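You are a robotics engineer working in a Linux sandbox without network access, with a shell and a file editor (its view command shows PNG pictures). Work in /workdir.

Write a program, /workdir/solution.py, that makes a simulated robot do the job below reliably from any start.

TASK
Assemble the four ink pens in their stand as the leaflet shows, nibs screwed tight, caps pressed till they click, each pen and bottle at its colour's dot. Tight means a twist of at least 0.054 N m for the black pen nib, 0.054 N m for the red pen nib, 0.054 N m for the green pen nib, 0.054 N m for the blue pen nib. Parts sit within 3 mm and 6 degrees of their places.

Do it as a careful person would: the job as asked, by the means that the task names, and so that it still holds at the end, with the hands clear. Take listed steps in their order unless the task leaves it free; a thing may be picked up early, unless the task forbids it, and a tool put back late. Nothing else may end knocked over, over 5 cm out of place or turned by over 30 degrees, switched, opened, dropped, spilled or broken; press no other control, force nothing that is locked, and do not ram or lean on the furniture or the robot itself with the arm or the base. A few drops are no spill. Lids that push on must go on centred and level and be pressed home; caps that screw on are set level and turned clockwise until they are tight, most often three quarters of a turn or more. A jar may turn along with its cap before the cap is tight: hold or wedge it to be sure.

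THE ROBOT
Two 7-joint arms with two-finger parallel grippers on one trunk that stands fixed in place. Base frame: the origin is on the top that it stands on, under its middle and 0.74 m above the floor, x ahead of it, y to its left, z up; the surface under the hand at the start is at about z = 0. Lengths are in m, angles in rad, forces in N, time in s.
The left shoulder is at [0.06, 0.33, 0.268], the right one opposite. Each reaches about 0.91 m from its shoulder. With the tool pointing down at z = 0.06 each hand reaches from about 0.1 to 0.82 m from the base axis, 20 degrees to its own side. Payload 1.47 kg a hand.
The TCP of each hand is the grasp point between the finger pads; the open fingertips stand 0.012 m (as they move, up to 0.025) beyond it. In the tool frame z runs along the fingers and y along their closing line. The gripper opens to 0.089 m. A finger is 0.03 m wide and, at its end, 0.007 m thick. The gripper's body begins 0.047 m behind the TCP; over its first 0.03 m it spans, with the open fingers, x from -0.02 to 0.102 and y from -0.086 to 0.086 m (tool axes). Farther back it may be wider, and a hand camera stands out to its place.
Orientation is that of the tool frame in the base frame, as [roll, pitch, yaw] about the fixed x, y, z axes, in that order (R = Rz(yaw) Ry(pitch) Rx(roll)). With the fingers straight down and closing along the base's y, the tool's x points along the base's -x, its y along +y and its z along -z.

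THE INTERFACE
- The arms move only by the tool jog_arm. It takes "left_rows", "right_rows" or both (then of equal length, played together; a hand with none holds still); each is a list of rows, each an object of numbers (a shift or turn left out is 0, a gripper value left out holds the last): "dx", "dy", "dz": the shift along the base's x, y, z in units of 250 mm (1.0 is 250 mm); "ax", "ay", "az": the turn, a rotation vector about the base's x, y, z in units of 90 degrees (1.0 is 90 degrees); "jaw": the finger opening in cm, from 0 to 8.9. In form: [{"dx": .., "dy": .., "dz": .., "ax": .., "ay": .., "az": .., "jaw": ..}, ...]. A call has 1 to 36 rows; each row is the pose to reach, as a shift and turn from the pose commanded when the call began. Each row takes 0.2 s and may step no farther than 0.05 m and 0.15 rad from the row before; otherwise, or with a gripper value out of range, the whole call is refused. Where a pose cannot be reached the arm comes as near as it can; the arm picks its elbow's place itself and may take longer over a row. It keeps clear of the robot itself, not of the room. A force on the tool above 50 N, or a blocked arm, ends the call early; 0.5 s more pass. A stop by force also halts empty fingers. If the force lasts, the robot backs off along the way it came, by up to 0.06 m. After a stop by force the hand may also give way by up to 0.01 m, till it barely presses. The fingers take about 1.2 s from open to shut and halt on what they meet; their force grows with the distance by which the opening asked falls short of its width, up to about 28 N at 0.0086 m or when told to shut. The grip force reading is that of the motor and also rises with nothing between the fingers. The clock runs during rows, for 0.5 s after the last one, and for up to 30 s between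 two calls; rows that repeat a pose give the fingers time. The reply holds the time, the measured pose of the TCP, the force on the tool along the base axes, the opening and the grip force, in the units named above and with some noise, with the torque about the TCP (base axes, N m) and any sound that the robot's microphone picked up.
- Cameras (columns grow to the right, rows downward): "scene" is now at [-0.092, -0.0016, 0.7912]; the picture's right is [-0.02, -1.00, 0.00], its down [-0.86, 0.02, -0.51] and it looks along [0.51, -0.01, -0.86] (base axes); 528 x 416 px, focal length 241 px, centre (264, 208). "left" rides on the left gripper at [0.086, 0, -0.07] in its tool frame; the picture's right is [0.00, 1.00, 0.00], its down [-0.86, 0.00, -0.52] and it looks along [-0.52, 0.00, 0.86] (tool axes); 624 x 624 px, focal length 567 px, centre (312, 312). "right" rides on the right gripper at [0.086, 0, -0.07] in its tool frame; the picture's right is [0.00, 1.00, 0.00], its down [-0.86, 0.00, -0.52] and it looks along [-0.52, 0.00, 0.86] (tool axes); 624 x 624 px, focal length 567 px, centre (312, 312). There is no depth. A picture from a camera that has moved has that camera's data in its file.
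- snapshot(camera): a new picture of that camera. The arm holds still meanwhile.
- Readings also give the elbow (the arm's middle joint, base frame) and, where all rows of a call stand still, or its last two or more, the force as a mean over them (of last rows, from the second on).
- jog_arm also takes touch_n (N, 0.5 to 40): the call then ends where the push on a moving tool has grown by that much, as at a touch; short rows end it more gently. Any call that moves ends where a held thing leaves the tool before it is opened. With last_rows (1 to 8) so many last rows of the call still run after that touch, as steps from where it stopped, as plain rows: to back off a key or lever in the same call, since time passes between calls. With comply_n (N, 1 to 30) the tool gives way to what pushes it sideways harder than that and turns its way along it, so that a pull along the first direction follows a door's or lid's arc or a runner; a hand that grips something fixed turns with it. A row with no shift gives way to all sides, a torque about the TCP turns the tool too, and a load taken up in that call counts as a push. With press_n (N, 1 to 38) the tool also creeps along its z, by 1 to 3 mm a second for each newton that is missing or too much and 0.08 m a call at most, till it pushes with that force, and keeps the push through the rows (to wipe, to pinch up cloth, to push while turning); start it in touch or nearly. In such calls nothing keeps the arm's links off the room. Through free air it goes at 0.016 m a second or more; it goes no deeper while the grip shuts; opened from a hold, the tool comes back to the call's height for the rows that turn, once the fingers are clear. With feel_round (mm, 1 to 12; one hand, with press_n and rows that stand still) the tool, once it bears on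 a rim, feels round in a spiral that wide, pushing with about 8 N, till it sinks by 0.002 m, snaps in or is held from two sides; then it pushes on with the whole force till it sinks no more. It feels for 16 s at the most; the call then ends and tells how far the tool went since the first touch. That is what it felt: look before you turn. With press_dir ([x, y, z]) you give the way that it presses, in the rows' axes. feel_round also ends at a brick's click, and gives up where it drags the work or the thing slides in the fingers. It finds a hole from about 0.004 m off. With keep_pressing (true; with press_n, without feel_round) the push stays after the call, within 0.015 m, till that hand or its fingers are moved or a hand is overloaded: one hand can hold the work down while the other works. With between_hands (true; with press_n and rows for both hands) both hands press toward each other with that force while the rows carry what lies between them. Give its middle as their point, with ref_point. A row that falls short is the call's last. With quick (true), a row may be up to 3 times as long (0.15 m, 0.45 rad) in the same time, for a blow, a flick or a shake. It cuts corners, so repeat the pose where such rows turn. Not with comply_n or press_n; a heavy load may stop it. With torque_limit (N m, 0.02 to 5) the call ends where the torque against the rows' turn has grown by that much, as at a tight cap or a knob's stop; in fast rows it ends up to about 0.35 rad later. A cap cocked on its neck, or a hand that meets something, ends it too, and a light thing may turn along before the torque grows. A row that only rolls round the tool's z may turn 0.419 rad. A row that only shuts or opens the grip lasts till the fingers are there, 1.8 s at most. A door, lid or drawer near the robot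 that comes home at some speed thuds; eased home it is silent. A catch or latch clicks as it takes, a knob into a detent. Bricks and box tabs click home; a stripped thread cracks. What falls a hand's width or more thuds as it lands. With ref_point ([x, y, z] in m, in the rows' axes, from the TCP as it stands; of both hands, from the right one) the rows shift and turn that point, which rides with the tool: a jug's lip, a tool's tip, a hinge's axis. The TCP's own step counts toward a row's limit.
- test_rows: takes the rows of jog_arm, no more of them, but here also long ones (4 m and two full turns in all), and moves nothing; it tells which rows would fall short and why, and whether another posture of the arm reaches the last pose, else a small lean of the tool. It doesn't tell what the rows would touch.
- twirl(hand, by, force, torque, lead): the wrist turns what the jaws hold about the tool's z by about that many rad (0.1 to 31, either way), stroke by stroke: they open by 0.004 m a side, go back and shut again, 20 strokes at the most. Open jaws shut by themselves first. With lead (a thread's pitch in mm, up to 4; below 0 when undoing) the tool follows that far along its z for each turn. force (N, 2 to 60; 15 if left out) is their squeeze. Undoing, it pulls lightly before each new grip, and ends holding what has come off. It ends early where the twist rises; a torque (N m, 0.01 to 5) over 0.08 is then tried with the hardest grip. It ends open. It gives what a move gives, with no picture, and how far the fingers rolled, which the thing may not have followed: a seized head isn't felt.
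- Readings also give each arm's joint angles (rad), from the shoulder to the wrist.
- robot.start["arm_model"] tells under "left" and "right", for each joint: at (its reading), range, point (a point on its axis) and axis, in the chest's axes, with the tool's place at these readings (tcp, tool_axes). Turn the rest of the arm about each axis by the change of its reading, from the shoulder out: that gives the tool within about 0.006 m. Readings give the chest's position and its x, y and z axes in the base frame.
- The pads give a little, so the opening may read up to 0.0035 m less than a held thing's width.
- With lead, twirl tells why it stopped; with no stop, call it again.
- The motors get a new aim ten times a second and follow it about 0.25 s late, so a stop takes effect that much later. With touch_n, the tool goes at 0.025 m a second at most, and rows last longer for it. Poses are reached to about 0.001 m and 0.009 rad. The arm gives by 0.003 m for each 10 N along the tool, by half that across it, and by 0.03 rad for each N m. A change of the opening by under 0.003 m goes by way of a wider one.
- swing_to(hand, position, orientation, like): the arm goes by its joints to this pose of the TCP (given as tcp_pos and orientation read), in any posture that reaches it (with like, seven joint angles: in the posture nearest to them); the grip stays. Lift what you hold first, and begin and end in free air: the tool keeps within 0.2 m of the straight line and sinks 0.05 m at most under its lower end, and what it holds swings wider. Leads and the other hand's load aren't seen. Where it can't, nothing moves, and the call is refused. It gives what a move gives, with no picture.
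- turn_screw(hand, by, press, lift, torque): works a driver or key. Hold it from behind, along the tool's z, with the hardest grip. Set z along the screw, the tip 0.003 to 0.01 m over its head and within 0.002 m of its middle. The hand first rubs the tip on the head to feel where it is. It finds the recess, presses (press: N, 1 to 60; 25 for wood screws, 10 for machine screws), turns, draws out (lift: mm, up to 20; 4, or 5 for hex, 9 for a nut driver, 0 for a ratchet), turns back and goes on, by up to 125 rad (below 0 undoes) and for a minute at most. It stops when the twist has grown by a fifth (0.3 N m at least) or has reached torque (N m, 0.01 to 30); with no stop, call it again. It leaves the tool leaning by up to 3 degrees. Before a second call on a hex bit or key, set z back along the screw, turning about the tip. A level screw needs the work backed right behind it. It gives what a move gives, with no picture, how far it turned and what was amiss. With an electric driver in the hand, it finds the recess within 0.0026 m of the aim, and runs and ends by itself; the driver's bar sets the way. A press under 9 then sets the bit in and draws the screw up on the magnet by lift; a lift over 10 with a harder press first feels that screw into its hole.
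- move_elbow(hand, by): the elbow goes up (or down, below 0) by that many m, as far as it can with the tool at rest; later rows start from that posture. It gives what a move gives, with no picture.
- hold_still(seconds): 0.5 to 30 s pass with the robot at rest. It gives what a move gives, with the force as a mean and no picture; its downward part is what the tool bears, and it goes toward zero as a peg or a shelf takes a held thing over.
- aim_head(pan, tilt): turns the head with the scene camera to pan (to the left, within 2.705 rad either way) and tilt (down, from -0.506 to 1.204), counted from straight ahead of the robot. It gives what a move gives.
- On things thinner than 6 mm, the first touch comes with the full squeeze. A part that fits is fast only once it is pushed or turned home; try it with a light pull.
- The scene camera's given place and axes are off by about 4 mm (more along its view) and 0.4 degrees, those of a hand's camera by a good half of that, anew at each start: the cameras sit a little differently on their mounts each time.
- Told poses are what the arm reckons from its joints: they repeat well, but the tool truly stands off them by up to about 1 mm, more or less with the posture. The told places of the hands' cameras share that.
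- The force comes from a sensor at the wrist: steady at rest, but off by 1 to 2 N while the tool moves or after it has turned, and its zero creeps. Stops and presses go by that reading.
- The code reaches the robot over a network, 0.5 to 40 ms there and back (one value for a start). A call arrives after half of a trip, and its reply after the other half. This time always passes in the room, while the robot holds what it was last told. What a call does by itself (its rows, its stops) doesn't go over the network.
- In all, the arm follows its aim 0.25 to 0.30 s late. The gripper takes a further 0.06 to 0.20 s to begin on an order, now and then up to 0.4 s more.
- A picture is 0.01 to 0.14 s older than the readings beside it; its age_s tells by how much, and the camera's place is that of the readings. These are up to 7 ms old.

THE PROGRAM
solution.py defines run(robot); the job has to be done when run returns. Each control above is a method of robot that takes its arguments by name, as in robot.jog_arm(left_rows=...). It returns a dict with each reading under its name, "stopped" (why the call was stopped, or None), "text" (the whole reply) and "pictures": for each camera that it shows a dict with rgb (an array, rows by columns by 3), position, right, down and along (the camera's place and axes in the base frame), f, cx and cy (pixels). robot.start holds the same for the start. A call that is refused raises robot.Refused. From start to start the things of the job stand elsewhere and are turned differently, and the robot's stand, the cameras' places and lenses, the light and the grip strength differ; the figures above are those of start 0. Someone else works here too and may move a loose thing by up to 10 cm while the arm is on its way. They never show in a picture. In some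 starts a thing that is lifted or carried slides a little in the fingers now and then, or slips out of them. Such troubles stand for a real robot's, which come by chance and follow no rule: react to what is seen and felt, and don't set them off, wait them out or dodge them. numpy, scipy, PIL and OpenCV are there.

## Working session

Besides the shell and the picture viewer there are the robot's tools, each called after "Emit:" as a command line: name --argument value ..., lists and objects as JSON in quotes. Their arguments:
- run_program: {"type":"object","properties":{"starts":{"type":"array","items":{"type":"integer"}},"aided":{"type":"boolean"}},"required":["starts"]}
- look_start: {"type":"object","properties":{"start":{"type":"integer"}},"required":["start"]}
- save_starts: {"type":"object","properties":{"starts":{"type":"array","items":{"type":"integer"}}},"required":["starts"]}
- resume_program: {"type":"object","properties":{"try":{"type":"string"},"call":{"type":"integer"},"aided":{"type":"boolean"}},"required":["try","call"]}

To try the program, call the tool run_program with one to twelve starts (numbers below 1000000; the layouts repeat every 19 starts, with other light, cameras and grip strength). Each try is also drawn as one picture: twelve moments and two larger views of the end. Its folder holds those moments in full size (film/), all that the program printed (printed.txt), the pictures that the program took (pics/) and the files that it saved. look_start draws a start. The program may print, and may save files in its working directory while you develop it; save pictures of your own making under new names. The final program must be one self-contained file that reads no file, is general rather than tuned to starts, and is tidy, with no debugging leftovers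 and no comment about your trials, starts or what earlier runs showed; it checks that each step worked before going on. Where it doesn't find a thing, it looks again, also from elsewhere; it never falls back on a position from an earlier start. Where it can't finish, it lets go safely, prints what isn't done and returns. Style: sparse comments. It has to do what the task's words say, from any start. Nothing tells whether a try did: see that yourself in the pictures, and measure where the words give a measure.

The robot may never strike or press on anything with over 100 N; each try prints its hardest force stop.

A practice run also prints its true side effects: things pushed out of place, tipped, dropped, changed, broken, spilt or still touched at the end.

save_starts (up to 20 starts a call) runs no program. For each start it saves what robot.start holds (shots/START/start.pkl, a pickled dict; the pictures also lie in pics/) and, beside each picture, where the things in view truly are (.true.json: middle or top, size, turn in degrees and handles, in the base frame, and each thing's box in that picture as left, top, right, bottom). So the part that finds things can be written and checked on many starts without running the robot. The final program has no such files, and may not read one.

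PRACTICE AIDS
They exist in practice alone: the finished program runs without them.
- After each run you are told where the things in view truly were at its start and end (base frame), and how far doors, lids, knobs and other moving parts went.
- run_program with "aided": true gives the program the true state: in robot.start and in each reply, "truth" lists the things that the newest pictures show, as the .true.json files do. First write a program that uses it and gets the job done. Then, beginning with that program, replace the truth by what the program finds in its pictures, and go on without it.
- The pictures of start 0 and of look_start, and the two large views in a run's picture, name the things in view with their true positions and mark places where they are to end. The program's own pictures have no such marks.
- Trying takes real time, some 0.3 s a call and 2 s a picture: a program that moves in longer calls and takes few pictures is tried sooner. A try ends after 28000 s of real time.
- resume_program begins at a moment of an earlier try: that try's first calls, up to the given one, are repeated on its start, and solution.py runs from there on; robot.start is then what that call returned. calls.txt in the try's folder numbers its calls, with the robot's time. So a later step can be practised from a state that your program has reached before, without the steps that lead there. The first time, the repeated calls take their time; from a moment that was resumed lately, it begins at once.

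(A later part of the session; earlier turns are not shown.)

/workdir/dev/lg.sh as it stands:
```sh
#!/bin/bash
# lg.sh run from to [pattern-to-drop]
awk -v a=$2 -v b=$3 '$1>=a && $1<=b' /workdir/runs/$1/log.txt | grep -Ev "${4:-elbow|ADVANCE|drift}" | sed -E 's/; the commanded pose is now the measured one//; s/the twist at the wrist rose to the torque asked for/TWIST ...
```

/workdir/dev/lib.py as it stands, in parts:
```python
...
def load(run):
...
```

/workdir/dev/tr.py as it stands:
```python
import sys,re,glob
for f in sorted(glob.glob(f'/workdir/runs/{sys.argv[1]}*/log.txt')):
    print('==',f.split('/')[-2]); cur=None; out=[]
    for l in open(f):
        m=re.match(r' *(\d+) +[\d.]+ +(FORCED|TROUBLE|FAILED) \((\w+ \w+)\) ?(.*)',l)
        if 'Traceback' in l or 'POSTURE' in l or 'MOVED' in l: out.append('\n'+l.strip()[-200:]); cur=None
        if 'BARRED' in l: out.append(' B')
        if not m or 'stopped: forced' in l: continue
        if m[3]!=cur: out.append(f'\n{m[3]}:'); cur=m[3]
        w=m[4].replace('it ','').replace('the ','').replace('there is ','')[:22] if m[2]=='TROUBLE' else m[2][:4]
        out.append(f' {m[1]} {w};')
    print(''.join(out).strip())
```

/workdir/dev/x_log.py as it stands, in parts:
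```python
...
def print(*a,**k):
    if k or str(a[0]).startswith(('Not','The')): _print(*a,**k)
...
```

Emit:
run_program --starts '[1,2,3,5,6,7,9,11,12,13,15,18]' --aided true

```text
start 1: the program did not end by itself; ended at 52 s after 46 calls; force stops 0; side effects: none; picture: runs/021_start1/film.png
truly, at the start (base frame, m): black pen barrel middle [0.422, 0.254, 0.048], turned -116.0 degrees; red pen barrel middle [0.469, 0.231, 0.048], turned -116.0 degrees; green pen barrel middle [0.328, 0.298, 0.048], turned -116.0 degrees; green ink cartridge middle [0.446, 0.184, 0.044], turned -116.0 degrees; blue pen barrel middle [0.375, 0.276, 0.048], turned -116.0 degrees; blue ink cartridge middle [0.399, 0.207, 0.044], turned -116.0 degrees; sepia ink bottle middle [0.391, -0.218, 0.032], turned -11.0 degrees; pen cleaner bottle middle [0.389, 0.068, 0.032], turned 173.0 degrees; black pen nib middle [0.379, -0.325, 0.021], turned 133.0 degrees; red pen nib middle [0.34, -0.349, 0.033], turned -147.0 degrees; red pen cap middle [0.261, -0.489, 0.024], turned 43.0 degrees; green pen cap middle [0.351, -0.421, 0.036], turned -90.0 degrees; blue pen cap middle [0.42, -0.461, 0.024], turned -7.0 degrees; leaflet middle [0.581, -0.204, 0.133], turned -81.0 degrees; nib holder middle [0.325, -0.395, 0.011], turned -90.0 degrees; barrel holder middle [0.387, 0.241, 0.013], turned -116.0 degrees
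truly, at the end (base frame, m): black pen barrel middle [0.422, 0.254, 0.048], turned -116.0 degrees; black ink cartridge middle [0.352, 0.229, 0.044], turned -116.0 degrees; red pen barrel middle [0.469, 0.231, 0.048], turned -116.0 degrees; red ink cartridge middle [0.306, 0.251, 0.044], turned -116.0 degrees; green pen barrel middle [0.328, 0.298, 0.048], turned -116.0 degrees; green ink cartridge middle [0.446, 0.184, 0.044], turned -116.0 degrees; blue pen barrel middle [0.375, 0.276, 0.048], turned -116.0 degrees; blue ink cartridge middle [0.399, 0.207, 0.044], turned -116.0 degrees; sepia ink bottle middle [0.391, -0.218, 0.032], turned -11.0 degrees; pen cleaner bottle middle [0.389, 0.068, 0.032], turned 173.0 degrees; red pen cap middle [0.261, -0.489, 0.024], turned 43.0 degrees; green pen cap middle [0.351, -0.421, 0.036], turned -90.0 degrees; blue pen cap middle [0.42, -0.461, 0.024], turned -7.0 degrees; barrel holder middle [0.387, 0.241, 0.013], turned -116.0 degrees; leaflet middle [0.581, -0.204, 0.133], turned -81.0 degrees

start 2: the program ran to its end; ended at 911 s after 469 calls; force stops 0; side effects: none; picture: runs/021_start2/film.png
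truly, at the start (base frame, m): black pen barrel middle [0.318, 0.388, 0.048], turned -78.0 degrees; black ink cartridge middle [0.277, 0.326, 0.044], turned -78.0 degrees; red pen barrel middle [0.368, 0.398, 0.048], turned -78.0 degrees; red ink cartridge middle [0.226, 0.316, 0.044], turned -78.0 degrees; green pen barrel middle [0.216, 0.367, 0.048], turned -78.0 degrees; green ink cartridge middle [0.379, 0.347, 0.044], turned -78.0 degrees; blue pen barrel middle [0.267, 0.377, 0.048], turned -78.0 degrees; blue ink cartridge middle [0.328, 0.337, 0.044], turned -78.0 degrees; sepia ink bottle middle [0.397, -0.118, 0.032], turned -116.0 degrees; pen cleaner bottle middle [0.411, 0.191, 0.032], turned -2.0 degrees; black pen nib middle [0.467, -0.251, 0.021], turned 127.0 degrees; black pen cap middle [0.279, -0.387, 0.024], turned 98.0 degrees; red pen nib middle [0.321, -0.225, 0.021], turned 86.0 degrees; red pen cap middle [0.299, -0.321, 0.036], turned -90.0 degrees; green pen nib middle [0.299, -0.269, 0.033], turned -90.0 degrees; green pen cap middle [0.323, -0.379, 0.024], turned -138.0 degrees
truly, at the end (base frame, m): black pen barrel middle [0.306, 0.098, 0.048], turned -152.0 degrees; red pen barrel middle [0.306, 0.046, 0.048], turned 147.0 degrees; green pen barrel middle [0.306, -0.006, 0.048], turned 147.0 degrees; blue pen barrel middle [0.306, -0.058, 0.048], turned 147.0 degrees; sepia ink bottle middle [0.306, 0.156, 0.038], turned -116.0 degrees; pen cleaner bottle middle [0.306, -0.116, 0.038], turned 56.0 degrees; black pen cap middle [0.306, 0.098, 0.11], turned 161.0 degrees; red pen cap middle [0.306, 0.046, 0.11], turned 50.0 degrees; green pen cap middle [0.306, -0.006, 0.11], turned 57.0 degrees; blue pen cap middle [0.306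, -0.058, 0.11], turned -145.0 degrees; barrel holder middle [0.297, 0.357, 0.013], turned -78.0 degrees; nib holder middle [0.325, -0.295, 0.011], turned -90.0 degrees
The pens are assembled and the bottles are in place.

start 3: the program ran to its end; ended at 920 s after 464 calls; force stops 0; side effects: none; picture: runs/021_start3/film.png
truly, at the start (base frame, m): black pen barrel middle [0.339, 0.315, 0.048], turned -64.0 degrees; red pen barrel middle [0.386, 0.338, 0.048], turned -64.0 degrees; green pen barrel middle [0.246, 0.269, 0.048], turned -64.0 degrees; blue pen barrel middle [0.293, 0.292, 0.048], turned -64.0 degrees; sepia ink bottle middle [0.523, -0.337, 0.032], turned -32.0 degrees; pen cleaner bottle middle [0.466, 0.01, 0.032], turned 25.0 degrees; black pen nib middle [0.369, -0.299, 0.033], turned -35.0 degrees; black pen cap middle [0.192, -0.39, 0.024], turned -22.0 degrees; red pen nib middle [0.326, -0.311, 0.033], turned -93.0 degrees; red pen cap middle [0.318, -0.474, 0.024], turned -77.0 degrees; green pen cap middle [0.323, -0.363, 0.036], turned -93.0 degrees; blue pen cap middle [0.382, -0.467, 0.024], turned -73.0 degrees; leaflet middle [0.622, -0.052, 0.133], turned -90.0 degrees; nib holder middle [0.298, -0.336, 0.011], turned -93.0 degrees; barrel holder middle [0.327, 0.28, 0.013], turned -64.0 degrees
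truly, at the end (base frame, m): black pen barrel middle [0.306, -0.002, 0.048], turned 148.0 degrees; red pen barrel middle [0.306, -0.054, 0.048], turned 147.0 degrees; green pen barrel middle [0.306, -0.106, 0.048], turned -153.0 degrees; blue pen barrel middle [0.306, -0.158, 0.048], turned 88.0 degrees; sepia ink bottle middle [0.306, 0.056, 0.038], turned 89.0 degrees; pen cleaner bottle middle [0.306, -0.216, 0.038], turned 10.0 degrees; black pen cap middle [0.306, -0.002, 0.11], turned 85.0 degrees; red pen cap middle [0.306, -0.054, 0.11], turned 112.0 degrees; green pen cap middle [0.306, -0.106, 0.11], turned -103.0 degrees; blue pen cap middle [0.306, -0.158, 0.11], turned 116.0 degrees; barrel holder middle [0.327, 0.28, 0.013], turned -64.0 degrees; nib holder middle [0.298, -0.336, 0.011], turned -93.0 degrees
The pens are assembled and the bottles are in place.

start 5: the program ran to its end; ended at 926 s after 476 calls; force stops 0; side effects: none; picture: runs/021_start5/film.png
truly, at the start (base frame, m): black pen barrel middle [0.329, 0.322, 0.048], turned -69.0 degrees; black ink cartridge middle [0.299, 0.255, 0.044], turned -69.0 degrees; red pen barrel middle [0.378, 0.34, 0.048], turned -69.0 degrees; green pen barrel middle [0.232, 0.285, 0.048], turned -69.0 degrees; green ink cartridge middle [0.396, 0.291, 0.044], turned -69.0 degrees; blue pen barrel middle [0.281, 0.303, 0.048], turned -69.0 degrees; blue ink cartridge middle [0.348, 0.273, 0.044], turned -69.0 degrees; sepia ink bottle middle [0.373, -0.117, 0.032], turned -147.0 degrees; pen cleaner bottle middle [0.354, 0.143, 0.032], turned 150.0 degrees; black pen nib middle [0.451, -0.346, 0.021], turned -32.0 degrees; black pen cap middle [0.25, -0.342,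 0.036], turned 11.0 degrees; red pen nib middle [0.361, -0.256, 0.033], turned -8.0 degrees; red pen cap middle [0.3, -0.466, 0.024], turned 110.0 degrees; green pen nib middle [0.298, -0.305, 0.033], turned 94.0 degrees; green pen cap middle [0.334, -0.425, 0.024], turned 138.0 degrees; blue pen nib middle [0.211, -0.204, 0.008], turned 4.0 degrees
truly, at the end (base frame, m): black pen barrel middle [0.306, 0.048, 0.048], turned 148.0 degrees; red pen barrel middle [0.306, -0.004, 0.048], turned -153.0 degrees; green pen barrel middle [0.306, -0.056, 0.048], turned -93.0 degrees; blue pen barrel middle [0.306, -0.108, 0.048], turned -153.0 degrees; sepia ink bottle middle [0.306, 0.106, 0.038], turned -74.0 degrees; pen cleaner bottle middle [0.306, -0.166, 0.038], turned 165.0 degrees; black pen cap middle [0.306, 0.048, 0.11], turned 111.0 degrees; red pen cap middle [0.306, -0.004, 0.11], turned -18.0 degrees; green pen cap middle [0.306, -0.056, 0.11], turned -47.0 degrees; blue pen cap middle [0.306, -0.108, 0.11], turned 34.0 degrees; barrel holder middle [0.314, 0.288, 0.013], turned -69.0 degrees; nib holder middle [0.315, -0.299, 0.011], turned -93.0 degrees
The pens are assembled and the bottles are in place.

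start 6: the program ran to its end; ended at 943 s after 486 calls; force stops 0; side effects: none; picture: runs/021_start6/film.png
truly, at the start (base frame, m): black pen barrel middle [0.333, 0.245, 0.048], turned -88.0 degrees; black ink cartridge middle [0.283, 0.191, 0.044], turned -88.0 degrees; red pen barrel middle [0.385, 0.246, 0.048], turned -88.0 degrees; red ink cartridge middle [0.231, 0.189, 0.044], turned -88.0 degrees; green pen barrel middle [0.229, 0.241, 0.048], turned -88.0 degrees; green ink cartridge middle [0.387, 0.194, 0.044], turned -88.0 degrees; blue pen barrel middle [0.281, 0.243, 0.048], turned -88.0 degrees; blue ink cartridge middle [0.335, 0.193, 0.044], turned -88.0 degrees; sepia ink bottle middle [0.415, -0.25, 0.032], turned -141.0 degrees; pen cleaner bottle middle [0.412, 0.003, 0.032], turned -16.0 degrees; black pen nib middle [0.394, -0.322, 0.021], turned 39.0 degrees; green pen cap middle [0.377, -0.48, 0.024], turned 75.0 degrees; blue pen cap middle [0.364, -0.42, 0.01], turned 109.0 degrees; leaflet middle [0.571, -0.027, 0.133], turned -84.0 degrees; nib holder middle [0.236, -0.431, 0.011], turned -71.0 degrees; barrel holder middle [0.308, 0.218, 0.013], turned -88.0 degrees
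truly, at the end (base frame, m): black pen barrel middle [0.306, -0.002, 0.048], turned 148.0 degrees; red pen barrel middle [0.306, -0.054, 0.048], turned 147.0 degrees; green pen barrel middle [0.306, -0.106, 0.048], turned -153.0 degrees; blue pen barrel middle [0.306, -0.158, 0.048], turned -92.0 degrees; sepia ink bottle middle [0.305, 0.056, 0.038], turned 88.0 degrees; pen cleaner bottle middle [0.307, -0.216, 0.038], turned -31.0 degrees; black pen cap middle [0.306, -0.002, 0.11], turned 91.0 degrees; red pen cap middle [0.306, -0.054, 0.11], turned 63.0 degrees; green pen cap middle [0.306, -0.106, 0.11], turned -92.0 degrees; blue pen cap middle [0.306, -0.158, 0.11], turned -100.0 degrees; nib holder middle [0.236, -0.431, 0.011], turned -71.0 degrees; barrel holder middle [0.308, 0.218, 0.013], turned -88.0 degrees
The pens are assembled and the bottles are in place.

start 7: the program ran to its end; ended at 933 s after 479 calls; force stops 0; side effects: none; picture: runs/021_start7/film.png
truly, at the start (base frame, m): black pen barrel middle [0.41, 0.379, 0.048], turned -109.0 degrees; black ink cartridge middle [0.344, 0.347, 0.044], turned -109.0 degrees; red pen barrel middle [0.459, 0.362, 0.048], turned -109.0 degrees; red ink cartridge middle [0.295, 0.364, 0.044], turned -109.0 degrees; green pen barrel middle [0.312, 0.413, 0.048], turned -109.0 degrees; green ink cartridge middle [0.442, 0.313, 0.044], turned -109.0 degrees; blue pen barrel middle [0.361, 0.396, 0.048], turned -109.0 degrees; blue ink cartridge middle [0.393, 0.33, 0.044], turned -109.0 degrees; sepia ink bottle middle [0.404, -0.102, 0.032], turned 53.0 degrees; pen cleaner bottle middle [0.423, 0.009, 0.032], turned 4.0 degrees; black pen nib middle [0.393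, -0.226, 0.021], turned 69.0 degrees; black pen cap middle [0.189, -0.288, 0.024], turned -147.0 degrees; red pen nib middle [0.373, -0.28, 0.033], turned -92.0 degrees; red pen cap middle [0.301, -0.403, 0.024], turned 7.0 degrees; green pen nib middle [0.321, -0.278, 0.033], turned -92.0 degrees; green pen cap middle [0.349, -0.41, 0.024], turned 52.0 degrees
truly, at the end (base frame, m): black pen barrel middle [0.306, 0.098, 0.048], turned -153.0 degrees; red pen barrel middle [0.306, 0.046, 0.048], turned -152.0 degrees; green pen barrel middle [0.306, -0.006, 0.048], turned -93.0 degrees; blue pen barrel middle [0.306, -0.058, 0.048], turned -152.0 degrees; sepia ink bottle middle [0.306, 0.156, 0.038], turned 115.0 degrees; pen cleaner bottle middle [0.306, -0.116, 0.038], turned -7.0 degrees; black pen cap middle [0.306, 0.098, 0.11], turned -71.0 degrees; red pen cap middle [0.306, 0.046, 0.11], turned 133.0 degrees; green pen cap middle [0.306, -0.006, 0.11], turned -129.0 degrees; blue pen cap middle [0.306, -0.058, 0.11], turned 101.0 degrees; barrel holder middle [0.377, 0.363, 0.013], turned -109.0 degrees; nib holder middle [0.346, -0.305, 0.011], turned -92.0 degrees
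The pens are assembled and the bottles are in place.

start 9: the program ran to its end; ended at 920 s after 473 calls; force stops 0; side effects: none; picture: runs/021_start9/film.png
truly, at the start (base frame, m): black pen barrel middle [0.254, 0.209, 0.048], turned -74.0 degrees; black ink cartridge middle [0.218, 0.145, 0.044], turned -74.0 degrees; red pen barrel middle [0.303, 0.224, 0.048], turned -74.0 degrees; red ink cartridge middle [0.168, 0.13, 0.044], turned -74.0 degrees; green pen barrel middle [0.154, 0.18, 0.048], turned -74.0 degrees; green ink cartridge middle [0.318, 0.174, 0.044], turned -74.0 degrees; blue pen barrel middle [0.204, 0.195, 0.048], turned -74.0 degrees; blue ink cartridge middle [0.268, 0.16, 0.044], turned -74.0 degrees; sepia ink bottle middle [0.385, -0.303, 0.032], turned 11.0 degrees; pen cleaner bottle middle [0.449, -0.211, 0.032], turned 119.0 degrees; black pen nib middle [0.462, -0.487, 0.021], turned 35.0 degrees; green pen cap middle [0.354, -0.612, 0.024], turned 20.0 degrees; blue pen cap middle [0.406, -0.591, 0.024], turned 71.0 degrees; leaflet middle [0.625, -0.218, 0.133], turned -102.0 degrees; nib holder middle [0.321, -0.502, 0.011], turned -89.0 degrees
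truly, at the end (base frame, m): black pen barrel middle [0.306, -0.102, 0.048], turned 147.0 degrees; red pen barrel middle [0.306, -0.154, 0.048], turned -93.0 degrees; red ink cartridge middle [0.306, -0.154, 0.066], turned -66.0 degrees; green pen barrel middle [0.306, -0.206, 0.048], turned -153.0 degrees; green ink cartridge middle [0.306, -0.206, 0.066], turned 178.0 degrees; blue pen barrel middle [0.306, -0.258, 0.048], turned -152.0 degrees; blue ink cartridge middle [0.306, -0.258, 0.066], turned -13.0 degrees; sepia ink bottle middle [0.306, -0.044, 0.038], turned -134.0 degrees; pen cleaner bottle middle [0.306, -0.316, 0.038], turned -32.0 degrees; black pen cap middle [0.306, -0.102, 0.11], turned 14.0 degrees; red pen cap middle [0.306, -0.154, 0.11], turned -90.0 degrees; green pen cap middle [0.306, -0.206, 0.11], turned -154.0 degrees; blue pen cap middle [0.306, -0.258, 0.11], turned -107.0 degrees; nib holder middle [0.321, -0.502, 0.011], turned -89.0 degrees; barrel holder middle [0.236, 0.177, 0.013], turned -74.0 degrees
The pens are assembled and the bottles are in place.

start 11: the program ran to its end; ended at 957 s after 502 calls; force stops 0; side effects: none; picture: runs/021_start11/film.png
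truly, at the start (base frame, m): black pen barrel middle [0.242, 0.195, 0.048], turned -78.0 degrees; red pen barrel middle [0.293, 0.205, 0.048], turned -78.0 degrees; green pen barrel middle [0.14, 0.173, 0.048], turned -78.0 degrees; blue pen barrel middle [0.191, 0.184, 0.048], turned -78.0 degrees; sepia ink bottle middle [0.406, -0.298, 0.032], turned 118.0 degrees; pen cleaner bottle middle [0.394, -0.153, 0.032], turned 84.0 degrees; black pen nib middle [0.458, -0.475, 0.021], turned 26.0 degrees; black pen cap middle [0.306, -0.587, 0.024], turned 128.0 degrees; red pen nib middle [0.368, -0.385, 0.021], turned -88.0 degrees; red pen cap middle [0.322, -0.54, 0.036], turned 162.0 degrees; green pen nib middle [0.331, -0.42, 0.021], turned 76.0 degrees; green pen cap middle [0.349, -0.494, 0.036], turned -90.0 degrees; blue pen cap middle [0.387, -0.515, 0.036], turned -44.0 degrees; nib holder middle [0.325, -0.495, 0.011], turned -90.0 degrees; leaflet middle [0.57, -0.225, 0.133], turned -92.0 degrees; barrel holder middle [0.222, 0.164, 0.013], turned -78.0 degrees
truly, at the end (base frame, m): black pen barrel middle [0.306, -0.102, 0.048], turned -153.0 degrees; red pen barrel middle [0.306, -0.154, 0.048], turned -152.0 degrees; red ink cartridge middle [0.306, -0.154, 0.066], turned -63.0 degrees; green pen barrel middle [0.306, -0.206, 0.048], turned -93.0 degrees; green ink cartridge middle [0.306, -0.206, 0.066], turned 175.0 degrees; blue pen barrel middle [0.306, -0.258, 0.048], turned -153.0 degrees; blue ink cartridge middle [0.306, -0.258, 0.066], turned -174.0 degrees; sepia ink bottle middle [0.306, -0.044, 0.038], turned -17.0 degrees; pen cleaner bottle middle [0.306, -0.316, 0.038], turned 146.0 degrees; black pen cap middle [0.306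, -0.102, 0.11], turned -63.0 degrees; red pen cap middle [0.306, -0.154, 0.11], turned -107.0 degrees; green pen cap middle [0.306, -0.206, 0.11], turned 55.0 degrees; blue pen cap middle [0.306, -0.258, 0.11], turned 95.0 degrees; nib holder middle [0.325, -0.495, 0.011], turned -90.0 degrees; barrel holder middle [0.221, 0.164, 0.013], turned -78.0 degrees
The pens are assembled and the bottles are in place.

start 12: the program did not end by itself; ended at 54 s after 46 calls; force stops 0; side effects: none; picture: runs/021_start12/film.png
truly, at the start (base frame, m): black pen barrel middle [0.39, 0.335, 0.048], turned -96.0 degrees; red pen barrel middle [0.442, 0.33, 0.048], turned -96.0 degrees; green pen barrel middle [0.286, 0.346, 0.048], turned -96.0 degrees; green ink cartridge middle [0.436, 0.278, 0.044], turned -96.0 degrees; blue pen barrel middle [0.338, 0.34, 0.048], turned -96.0 degrees; blue ink cartridge middle [0.384, 0.283, 0.044], turned -96.0 degrees; sepia ink bottle middle [0.407, -0.177, 0.032], turned 106.0 degrees; pen cleaner bottle middle [0.391, -0.055, 0.032], turned 118.0 degrees; black pen nib middle [0.434, -0.349, 0.021], turned -172.0 degrees; black pen cap middle [0.254, -0.422, 0.024], turned -120.0 degrees; red pen nib middle [0.412, -0.279, 0.021], turned -156.0 degrees; red pen cap middle [0.312, -0.412, 0.024], turned 83.0 degrees; green pen nib middle [0.327, -0.253, 0.021], turned -43.0 degrees; green pen cap middle [0.396, -0.405, 0.024], turned -30.0 degrees; blue pen cap middle [0.469, -0.403, 0.024], turned 81.0 degrees; barrel holder middle [0.361, 0.312, 0.013], turned -96.0 degrees
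truly, at the end (base frame, m): black pen barrel middle [0.39, 0.335, 0.048], turned -96.0 degrees; black ink cartridge middle [0.333, 0.289, 0.044], turned -96.0 degrees; red pen barrel middle [0.442, 0.33, 0.048], turned -96.0 degrees; red ink cartridge middle [0.281, 0.294, 0.044], turned -96.0 degrees; green pen barrel middle [0.286, 0.346, 0.048], turned -96.0 degrees; green ink cartridge middle [0.436, 0.278, 0.044], turned -96.0 degrees; blue pen barrel middle [0.338, 0.34, 0.048], turned -96.0 degrees; blue ink cartridge middle [0.384, 0.283, 0.044], turned -96.0 degrees; sepia ink bottle middle [0.407, -0.177, 0.032], turned 106.0 degrees; pen cleaner bottle middle [0.391, -0.055, 0.032], turned 118.0 degrees; black pen cap middle [0.254, -0.422, 0.024], turned -120.0 degrees; red pen cap middle [0.312, -0.412, 0.024], turned 83.0 degrees; green pen cap middle [0.396, -0.405, 0.024], turned -30.0 degrees; blue pen cap middle [0.469, -0.403, 0.024], turned 81.0 degrees; barrel holder middle [0.361, 0.312, 0.013], turned -96.0 degrees; leaflet middle [0.614, -0.107, 0.133], turned -102.0 degrees

start 13: the program ran to its end; ended at 1008 s after 539 calls; force stops 0; side effects: none; picture: runs/021_start13/film.png
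truly, at the start (base frame, m): black pen barrel middle [0.413, 0.271, 0.048], turned -107.0 degrees; black ink cartridge middle [0.348, 0.237, 0.044], turned -107.0 degrees; red pen barrel middle [0.463, 0.256, 0.048], turned -107.0 degrees; red ink cartridge middle [0.298, 0.253, 0.044], turned -107.0 degrees; green pen barrel middle [0.314, 0.302, 0.048], turned -107.0 degrees; green ink cartridge middle [0.447, 0.206, 0.044], turned -107.0 degrees; blue pen barrel middle [0.363, 0.287, 0.048], turned -107.0 degrees; blue ink cartridge middle [0.397, 0.222, 0.044], turned -107.0 degrees; sepia ink bottle middle [0.457, -0.236, 0.032], turned -34.0 degrees; pen cleaner bottle middle [0.44, 0.004, 0.032], turned 145.0 degrees; black pen nib middle [0.466, -0.33, 0.021], turned -14.0 degrees; black pen cap middle [0.232, -0.433, 0.036], turned -178.0 degrees; red pen nib middle [0.312, -0.369, 0.033], turned 152.0 degrees; red pen cap middle [0.291, -0.475, 0.024], turned 91.0 degrees; green pen nib middle [0.29, -0.318, 0.021], turned -141.0 degrees; green pen cap middle [0.331, -0.47, 0.01], turned 2.0 degrees
truly, at the end (base frame, m): black pen barrel middle [0.306, -0.002, 0.048], turned -152.0 degrees; red pen barrel middle [0.306, -0.054, 0.048], turned -153.0 degrees; green pen barrel middle [0.306, -0.106, 0.048], turned -93.0 degrees; blue pen barrel middle [0.306, -0.158, 0.048], turned -152.0 degrees; sepia ink bottle middle [0.306, 0.056, 0.038], turned 89.0 degrees; pen cleaner bottle middle [0.306, -0.216, 0.038], turned 41.0 degrees; black pen cap middle [0.306, -0.002, 0.11], turned -32.0 degrees; red pen cap middle [0.306, -0.054, 0.11], turned 178.0 degrees; green pen cap middle [0.306, -0.106, 0.11], turned -133.0 degrees; blue pen cap middle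 [0.306, -0.158, 0.11], turned -76.0 degrees; barrel holder middle [0.38, 0.254, 0.013], turned -107.0 degrees; nib holder middle [0.325, -0.395, 0.011], turned -90.0 degrees
The pens are assembled and the bottles are in place.

start 15: the program ran to its end; ended at 914 s after 468 calls; force stops 0; side effects: none; picture: runs/021_start15/film.png
truly, at the start (base frame, m): black pen barrel middle [0.311, 0.345, 0.048], turned -55.0 degrees; black ink cartridge middle [0.298, 0.273, 0.044], turned -55.0 degrees; red pen barrel middle [0.354, 0.375, 0.048], turned -55.0 degrees; red ink cartridge middle [0.256, 0.243, 0.044], turned -55.0 degrees; green pen barrel middle [0.226, 0.286, 0.048], turned -55.0 degrees; green ink cartridge middle [0.384, 0.332, 0.044], turned -55.0 degrees; blue pen barrel middle [0.269, 0.316, 0.048], turned -55.0 degrees; blue ink cartridge middle [0.341, 0.303, 0.044], turned -55.0 degrees; sepia ink bottle middle [0.459, -0.093, 0.032], turned -86.0 degrees; pen cleaner bottle middle [0.428, 0.065, 0.032], turned -100.0 degrees; black pen nib middle [0.362, -0.208, 0.008], turned -178.0 degrees; black pen cap middle [0.193, -0.279, 0.036], turned -137.0 degrees; red pen nib middle [0.311, -0.258, 0.033], turned -90.0 degrees; red pen cap middle [0.291, -0.369, 0.024], turned -176.0 degrees; green pen nib middle [0.274, -0.237, 0.033], turned -137.0 degrees; green pen cap middle [0.311, -0.31, 0.036], turned -90.0 degrees
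truly, at the end (base frame, m): black pen barrel middle [0.306, 0.098, 0.048], turned 148.0 degrees; red pen barrel middle [0.306, 0.046, 0.048], turned -152.0 degrees; green pen barrel middle [0.306, -0.006, 0.048], turned -92.0 degrees; blue pen barrel middle [0.306, -0.058, 0.048], turned -92.0 degrees; sepia ink bottle middle [0.306, 0.156, 0.038], turned -72.0 degrees; pen cleaner bottle middle [0.306, -0.116, 0.038], turned -115.0 degrees; black pen cap middle [0.306, 0.098, 0.11], turned -102.0 degrees; red pen cap middle [0.306, 0.046, 0.11], turned -29.0 degrees; green pen cap middle [0.306, -0.006, 0.11], turned 100.0 degrees; blue pen cap middle [0.306, -0.058, 0.11], turned 67.0 degrees; barrel holder middle [0.305, 0.309, 0.013], turned -55.0 degrees; nib holder middle [0.285, -0.284, 0.011], turned -90.0 degrees
The pens are assembled and the bottles are in place.

start 18: the program ran to its end; ended at 991 s after 504 calls; force stops 0; side effects: none; picture: runs/021_start18/film.png
truly, at the start (base frame, m): black pen barrel middle [0.236, 0.093, 0.048], turned -59.0 degrees; red pen barrel middle [0.28, 0.12, 0.048], turned -59.0 degrees; green pen barrel middle [0.147, 0.039, 0.048], turned -59.0 degrees; blue pen barrel middle [0.191, 0.066, 0.048], turned -59.0 degrees; sepia ink bottle middle [0.417, -0.467, 0.032], turned -19.0 degrees; pen cleaner bottle middle [0.388, -0.152, 0.032], turned 41.0 degrees; black pen nib middle [0.383, -0.601, 0.033], turned 100.0 degrees; black pen cap middle [0.23, -0.682, 0.024], turned 53.0 degrees; red pen nib middle [0.35, -0.585, 0.033], turned -130.0 degrees; red pen cap middle [0.282, -0.674, 0.024], turned -41.0 degrees; green pen nib middle [0.276, -0.527, 0.021], turned 159.0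 degrees; green pen cap middle [0.315, -0.715, 0.024], turned -71.0 degrees; blue pen nib middle [0.165, -0.558, 0.021], turned -62.0 degrees; blue pen cap middle [0.415, -0.681, 0.024], turned -62.0 degrees; leaflet middle [0.584, -0.168, 0.133], turned -85.0 degrees; barrel holder middle [0.227, 0.057, 0.013], turned -59.0 degrees
truly, at the end (base frame, m): black pen barrel middle [0.306, -0.202, 0.048], turned -153.0 degrees; red pen barrel middle [0.306, -0.254, 0.048], turned -153.0 degrees; green pen barrel middle [0.306, -0.306, 0.048], turned -153.0 degrees; blue pen barrel middle [0.306, -0.358, 0.048], turned 147.0 degrees; blue ink cartridge middle [0.306, -0.358, 0.066], turned 127.0 degrees; sepia ink bottle middle [0.306, -0.143, 0.038], turned 117.0 degrees; black pen cap middle [0.306, -0.202, 0.11], turned -123.0 degrees; red pen cap middle [0.306, -0.254, 0.11], turned 136.0 degrees; green pen nib middle [0.306, -0.306, 0.107], turned -27.0 degrees; green pen cap middle [0.306, -0.306, 0.11], turned 114.0 degrees; blue pen nib middle [0.306, -0.358, 0.107], turned 120.0 degrees; blue pen cap middle [0.306, -0.358, 0.11], turned 118.0 degrees; nib holder middle [0.325, -0.595, 0.011], turned -90.0 degrees
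The pens are assembled and the bottles are in place.
```

```bash
cd /workdir; for s in 1 12; do ls -la runs/021_start$s | head -20; tail -5 runs/021_start$s/printed.txt; tail -8 runs/021_start$s/log.txt | cut -c1-160; tail -3 runs/021_start$s/calls.txt | cut -c1-200; done; cd dev; python3 tr.py 021; grep -h END ../runs/021*/log.txt
```

```text
total 1280
drwxr-xr-x  4 agent agent    4096 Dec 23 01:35 .
drwxr-xr-x 60 agent agent    4096 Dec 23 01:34 ..
-rw-r--r--  1 agent agent     857 Jan  1  1970 calls.txt
drwxr-xr-x  2 agent agent    4096 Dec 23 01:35 film
-rw-r--r--  1 agent agent 1182366 Jan  1  1970 film.png
-rw-r--r--  1 agent agent     823 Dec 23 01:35 log.txt
drwxr-xr-x  2 agent agent    4096 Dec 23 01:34 pics
-rw-r--r--  1 agent agent       0 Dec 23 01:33 printed.txt
-rw-r--r--  1 agent agent  100067 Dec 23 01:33 solution.py
  46   51.6   spotted green-cap@[ 351.9 -421.4   35.9] t0 (0.939 3.105) 0.891
  46   51.6   spotted green-barrel@[328.4 298.5  48. ] t0 (0.881 2.573) 0.863
  46   51.6   spotted green-cartridge@[447.3 184.5  44. ] t0 (0.800 4.583) 0.904
  46   51.6   spotted green-nib@[ 282.6 -376.4   32.8] t0 (0.819 2.971) 0.857
  46   51.6   spotted blue-cap@[ 420.8 -461.4   23.8] t0 (0.945 2.596) 0.869
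  46   51.6   spotted blue-barrel@[375.4 276.2  48. ] t0 (0.895 2.555) 0.917
  46   51.6   spotted blue-nib@[ 180.5 -324.4   20.7] t0 (0.783 2.504) 0.947
  46   51.6   spotted blue-cartridge@[400.  206.7  44. ] t0 (0.617 4.426) 0.913
44 49.7 s snapshot
45 51.6 s swing_to
46 51.6 s snapshot
total 1280
drwxr-xr-x  4 agent agent    4096 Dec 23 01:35 .
drwxr-xr-x 60 agent agent    4096 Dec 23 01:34 ..
-rw-r--r--  1 agent agent     857 Jan  1  1970 calls.txt
drwxr-xr-x  2 agent agent    4096 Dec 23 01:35 film
-rw-r--r--  1 agent agent 1180614 Jan  1  1970 film.png
-rw-r--r--  1 agent agent     513 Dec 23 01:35 log.txt
drwxr-xr-x  2 agent agent    4096 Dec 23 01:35 pics
-rw-r--r--  1 agent agent       0 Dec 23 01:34 printed.txt
-rw-r--r--  1 agent agent  100067 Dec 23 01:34 solution.py
  18   20.2 cal left [-0.04  0.06 -2.13] [-2.7   1.71  0.28] [305.74 -30.49  27.81] 0.000 0.997 5
  36   41.8 cal right [ 0.47 -1.97  0.75] [ 1.24  2.1  -0.67] [306.03 -30.77  28.  ] -0.003 0.998 5
  46   53.8   spotted green-barrel@[286.1 346.   48. ] t0 (0.931 2.575) 0.914
  46   53.8   spotted green-cartridge@[436.3 278.2  44. ] t0 (0.795 3.610) 0.905
  46   53.8   spotted green-nib@[ 326.4 -253.3   20.8] t0 (0.805 4.295) 0.879
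  46   53.8   spotted green-cap@[ 395.3 -405.6   23.8] t0 (0.912 2.842) 0.688
44 51.8 s snapshot
45 53.8 s swing_to
46 53.8 s snapshot
== 021_start1

== 021_start11
B B B
nib blue: 304 does not go in as was ;
== 021_start12

== 021_start13
nib blue: 304 does not go in as was ;
== 021_start15

== 021_start18
B B B
barrel green: 93 left arm was stopped: ; B B B
cartridge blue: 206 does not go in as was ;
== 021_start2

== 021_start3

== 021_start5

== 021_start6

== 021_start7

== 021_start9

 500  956.9 END done 18 real 1088.346 cpu 33.447
 539 1008.3 END done 18 real 1145.828 cpu 43.587
 468  913.6 END done 18 real 1001.372 cpu 34.011
 501  990.7 END done 18 real 1081.530 cpu 34.379
 469  911.4 END done 18 real 1012.738 cpu 32.832
 464  919.7 END done 18 real 1030.150 cpu 29.441
 476  926.5 END done 18 real 1043.531 cpu 34.825
 486  943.2 END done 18 real 1068.198 cpu 34.449
 479  933.0 END done 18 real 1034.850 cpu 34.912
 473  920.5 END done 18 real 1016.216 cpu 30.476
```

```bash
cd /workdir/dev; grep -n "paint(" src/*.py | cut -c1-190; cat src/30_find.py; W=170 ./lg.sh 021_start18 72 112; W=170 ./lg.sh 021_start18 185 210;  W=170 ./lg.sh 021_start11 284 306
```

```text
src/20_picture.py:80:    def paint(self, name):
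src/30_find.py:76:        return np.mean(np.concatenate([[0]] + [sample(p.paint(paint), p.project(spots))[p.shows(spots)] for p in pictures]))
src/35_parts.py:4:    woods = [picture.paint("wood") for picture in pictures]
src/35_parts.py:53:    whites = [(cv2.morphologyEx(p.paint("white"), cv2.MORPH_CLOSE, np.ones((15, 15))) - 0.6) * p.clear for p in pictures]
src/35_parts.py:121:                    values.append((sample(picture.paint(paint), pixels) * seen).sum(1) / (seen.sum(1) + 1e-6))
src/35_parts.py:129:            mask = (cv2.blur(picture.paint(paint) * free, (5, 5)) > 0.55).astype(np.uint8)
src/35_parts.py:134:                off_table = sample(picture.paint("dark") * free, around).sum() > 0.4 * sample(free, around).sum()
src/35_parts.py:173:    brown = np.concatenate([sample(p.paint("sepia"), p.project(body))[p.shows(body)] for p in pictures])
# ---------------------------------------------------------------- finding things

CELL = 2 * MM
TABLE_CELLS = np.stack(np.meshgrid(np.arange(-0.05, 0.8, CELL), np.arange(-0.8, 0.8, CELL), [0.0],
                                   indexing="ij"), -1)[:, :, 0]


def top_view(pictures, values, z):
    """The pictures' values as they lie on the plane at height z, and where any picture shows it."""
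    total, count = 0, 0
    for picture, value in zip(pictures, values):
        pixels = picture.project(TABLE_CELLS + z * UP)
        shown = sample(picture.clear, pixels) > 0.99
        total, count = total + sample(value, pixels) * shown, count + shown
    return (total / np.maximum(count, 1)).astype(np.float32), count > 0


def best_match(view, shown, layers, yaws, z):
    """Where a pattern of (polygon, weight) layers correlates best with a top view."""
    left, top, width, height = cv2.boundingRect(shown.astype(np.uint8))
    view = (view * shown)[top:top + height, left:left + width]
    half = int(max(np.linalg.norm(polygon, axis=1).max() for polygon, _ in layers) / CELL) + 2
    best = (0.0, None)
    for yaw in yaws if view.size else ():
        pattern = np.zeros((2 * half + 1, 2 * half + 1), np.float32)
        for polygon, weight in layers:
            fill(pattern, (polygon @ yawed(yaw).T)[:, 1::-1] / CELL + half, weight)
        scores = cv2.filter2D(view, -1, pattern / pattern[pattern > 0].sum(), borderType=cv2.BORDER_CONSTANT)
        _, score, _, (column, row) = cv2.minMaxLoc(scores)
        if score > best[0]:
            best = (score, level(*TABLE_CELLS[top + row, left + column, :2], z, yaw))
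    return best


def nudged(pose, x):
    """The pose shifted by x[:3] and turned by x[3] about the vertical."""
    return pose.turned(UP * x[3], pose.p).shifted(x[:3])


def find_stand(picture):
    pale = np.log(picture.image.min(-1) + 10)
    view, shown = top_view([picture], [pale], STAND_TOP)
    view = np.clip(view - np.median(pale[picture.clear > 0]), -0.25, 0.45) - 0.1
    layers = ([(rectangle(-52, 40, -178, 178) * MM, -1.5), (STAND_OUTLINE, 1)]
              + [(spot, -2) for spot in STAND_HOLES + STAND_DOTS])
    _, guess = best_match(view, shown, layers, np.radians(np.arange(-180, 180, 3)), STAND_TOP)
    if guess is None:
        return None
    x, support = fit_edges(STAND, [picture], lambda x, _: nudged(guess, x), [0.004, 0.004, 0.004, 0.03], (10, 4, 3))
    return nudged(guess, x) if support > 0.7 and picture.shows(guess(STAND.points)).mean() > 0.5 else None


def calibrate(pictures, stand):
    """The error of a hand camera's mount and the stand's pose, from views of the stand."""
    def mount(x):
        return Pose(x[4:7], turn(x[7:10]))

    def place(x, picture):
        return picture.pose @ (picture.told @ mount(x)).inverse() @ nudged(stand, x)

    spread = [0.004, 0.004, 0.001, 0.01] + [0.002] * 3 + [0.004] * 3
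    x, support = fit_edges(STAND, pictures, place, spread, (24, 12, 5, 3), noise=5)
    return mount(x), nudged(stand, x), support


def white_balance(pictures, stand):
    spots = stand([[x, y, 0] for x in (-0.03, -0.01, 0.015) for y in (-0.104, -0.052, 0, 0.052, 0.104)])
    colours = np.vstack([sample(p.image, p.project(spots))[p.shows(spots)] for p in pictures])
    return np.median(colours / colours.mean(1, keepdims=True), 0)


def read_dots(pictures, stand):
    """Where along the stand each colour's pen or bottle belongs."""
    def share(paint, y):
        spots = stand(circle(4 * MM, 0, 8) + [DOT_ROW, y, 0])
        return np.mean(np.concatenate([[0]] + [sample(p.paint(paint), p.project(spots))[p.shows(spots)] for p in pictures]))

    places = {}
    for colours, ys in ((INKS, PEN_HOLES), (FILLINGS, WELLS)):
        shares = {pair: share(*pair) for pair in itertools.product(colours, ys)}
        order = max(itertools.permutations(ys), key=lambda order: sum(shares[pair] for pair in zip(colours, order)))
        places.update(zip(colours, order))
    return places


 78 119.4 true in hand [ 0.6 -0.47 0.09] tilt 0
 78 119.4 in hand [ 0.34 0.22 -0.19] 0.00 0.74 0.74 78
 80 124.8 lowered 6.08 6 [-0.4 0.6 1.3]
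 83 127.5 seated? red-barrel@[ 305.9 -253.9 48. ] t0 [-0.19 -0.23 -0.17] [ 0.03 -0.64 1000. ] 0.76 0.90 1
 83 127.5 plans seating_grasps (1.06 left 0.53 0.25) 0.02
 86 129.8 confirm green-barrel@[146.1 39.6 47.7] t0 [ 0.1 -0.05 0.11] 0.78 1.00 0.96
 89 134.3 shut 17.30 [15.72 0.42 78.26] [ 0. -0.2 0.2]
 90 135.7 BARRED the left arm has no clear way [ 309.94 -305.87 123.71] [-0.25 0. -0.97]
 93 140.8 ! jog_arm [] stopped in row 3 (left hand): the arm was blocked (arm near the other arm)
 93 140.8 TROUBLE (barrel green) the left arm was stopped: stopped in row 3 (left hand): the arm was blocked (arm near the other arm)
 95 142.3 BARRED the left arm fell short [ 301.44 -305.84 123.71] [ 0.25 -0. -0.97]
 96 143.1 BARRED jog_arm was refused: row 1 steps farther than a row can; nothing moved [ 307.83 -302.18 123.71] [-0.13 -0.22 -0.97]
 101 149.2 true in hand [-0.41 0.13 -0.16] tilt 0
 101 149.2 in hand [-0.06 0.08 -0.68] -0.00 0.90 0.90 6
 103 153.3 lowered 6.22 6 [0.2 0. 0.7]
 106 156.0 seated? green-barrel@[ 305.7 -305.9 48. ] t0 [-0.17 -0.17 -0.11] [ 0.78 -0.89 1000. ] 0.87 0.89 1
 106 156.0 plans seating_grasps (1.06 left 0.54 0.25) 0.02
 109 158.9 confirm blue-barrel@[191. 66.9 47.5] t0 [ 0.61 -0.1 0.28] 0.83 1.00 0.94
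 112 163.4 shut 16.70 [15.6 0.05 78.33] [-0.3 -0.1 0.1]
 186 279.4 lowered 32.85 33.12 [0. 0.1 0. ]
 189 282.2 seated? green-cartridge@[ 305.7 -305.9 66. ] t0 [ 0.11 -0.24 0.28] [ 0.22 -0.62 1000. ] 0.03 0.85 1
 189 282.2 plans side_pinches (0.04 left 0.31 0.00) 0.01
 193 286.7 confirm blue-cartridge@[262.3 48.7 43.8] t0 [-0.08 0.25 0.05] 0.55 0.91 0.78
 196 291.6 shut 8.40 [ 0.1 0.43 64.47] [ 0.1 0.2 -0.4]
 197 292.9 plans seating_grasps (0.29 left -2.82 0.17) 0.01
 204 308.2 set down blue-cartridge@[400. 130.2 20.8] t63
 206 311.0 TROUBLE (cartridge blue) it does not go in as it was held
 288 597.3 spotted blue-nib@[ 189.4 -469.9 7.8] t90 (0.95 3.00) 0.94
 288 597.3 FETCH blue-nib@[ 189.4 -469.9 7.8] t90 true [-0.43 -1.12 0.2 ] 90 -89.00 -179.56
 288 597.3 plans side_pinches (1.04 right -3.13 0.35) 0.02
 292 602.6 confirm blue-nib@[ 189.4 -469.9 7.8] t90 [-0.22 0.37 -0.01] 0.87 1.00 0.95
 295 609.1 shut 14.70 [16.96 -0.05 17.42] [0.1 0. 0.1]
 296 610.4 plans seating_grasps (0.42 right 1.57 0.52) 0.02
 302 625.1 set down blue-nib@[ 220. -620.3 9.2] t90
 304 627.8 TROUBLE (nib blue) it does not go in as it was held
```

```bash
cd /workdir/dev; python3 - <<'E'
import pickle,numpy as np
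np.set_printoptions(precision=2,suppress=True,linewidth=200)
D=pickle.load(open('../runs/021_start18/data.pkl','rb'))
for n,c,k,r in D['hist']:
    if 89<=n<=101 and 'left_tcp_pos' in r: print(n,c,np.array(r['left_tcp_pos']),np.array(r['left_joint angles']),np.array(r['left_elbow']),'R',np.array(r['right_tcp_pos']),np.array(r['right_elbow']),r['stopped'])
    if n in(93,95): print([l for l in r['text'].split('\n') if not l.startswith(('left_','right_','chest','head','t:'))])
E
```

```text
89 jog_arm [0.14 0.04 0.09] [ 1.32 -0.23  0.1   2.73 -0.31  0.76 -0.94] [0.05 0.34 0.57] R [ 0.33 -0.75  0.33] [ 0.1  -0.39  0.56] None
90 jog_arm [0.14 0.04 0.12] [ 1.33 -0.31  0.1   2.7  -0.27  0.87 -0.99] [0.05 0.37 0.56] R [ 0.33 -0.75  0.33] [ 0.1  -0.39  0.56] None
91 jog_arm [0.14 0.04 0.19] [ 1.35 -0.46  0.1   2.59 -0.21  1.12 -1.07] [0.04 0.41 0.55] R [ 0.33 -0.75  0.33] [ 0.1  -0.39  0.56] None
92 jog_arm [ 0.21 -0.17  0.23] [ 1.29  0.17  0.08  1.83 -0.25  1.16 -1.43] [0.08 0.23 0.55] R [ 0.33 -0.75  0.33] [ 0.1  -0.39  0.56] None
93 jog_arm [ 0.22 -0.18  0.23] [ 1.28  0.2   0.08  1.79 -0.25  1.17 -1.45] [0.09 0.22 0.54] R [ 0.33 -0.75  0.33] [ 0.1  -0.39  0.56] stopped in row 3 (left hand): the arm was blocked (arm near the other arm); the commanded pose is now the measured one
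['left hand out of reach, approached as far as the arm can: row 2 (row 2: the arm would meet the other arm; short by 0.006 m and 0.0 rad)', "left joints allow a turn about the tool's z of: [1.571, 0.0]", 'stops so far: 1', 'stopped in row 3 (left hand): the arm was blocked (arm near the other arm); the commanded pose is now the measured one']
94 jog_arm [ 0.22 -0.18  0.23] [ 1.28  0.2   0.08  1.78 -0.25  1.17 -1.45] [0.09 0.22 0.54] R [ 0.33 -0.75  0.33] [ 0.1  -0.39  0.56] None
95 jog_arm [ 0.22 -0.18  0.23] [ 1.27  0.23  0.08  1.75 -0.25  1.17 -1.46] [0.09 0.22 0.54] R [ 0.33 -0.75  0.33] [ 0.1  -0.39  0.56] None
['left hand out of reach, approached as far as the arm can: row 1 (row 1: the arm would meet the other arm; short by 0.011 m and 0.017 rad)', "left joints allow a turn about the tool's z of: [1.571, 0.0]", 'stops so far: 1']
96 jog_arm [ 0.22 -0.18  0.23] [ 1.28  0.23  0.08  1.75 -0.26  1.17 -1.46] [0.09 0.22 0.54] R [ 0.33 -0.75  0.33] [ 0.1  -0.39  0.56] None
97 jog_arm [ 0.3  -0.3   0.19] [ 1.02  0.58  0.25  1.45 -0.23  0.89 -2.85] [0.15 0.15 0.49] R [ 0.33 -0.75  0.33] [ 0.1  -0.39  0.56] None
98 swing_to [ 0.3  -0.3   0.19] [ 1.2   0.56  0.02  1.46 -0.06  0.87 -2.94] [0.13 0.14 0.49] R [ 0.33 -0.75  0.33] [ 0.1  -0.39  0.56] None
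99 jog_arm [ 0.3  -0.3   0.12] [ 1.19  0.64  0.03  1.53 -0.09  0.72 -2.93] [0.14 0.13 0.47] R [ 0.33 -0.75  0.33] [ 0.1  -0.39  0.56] None
```

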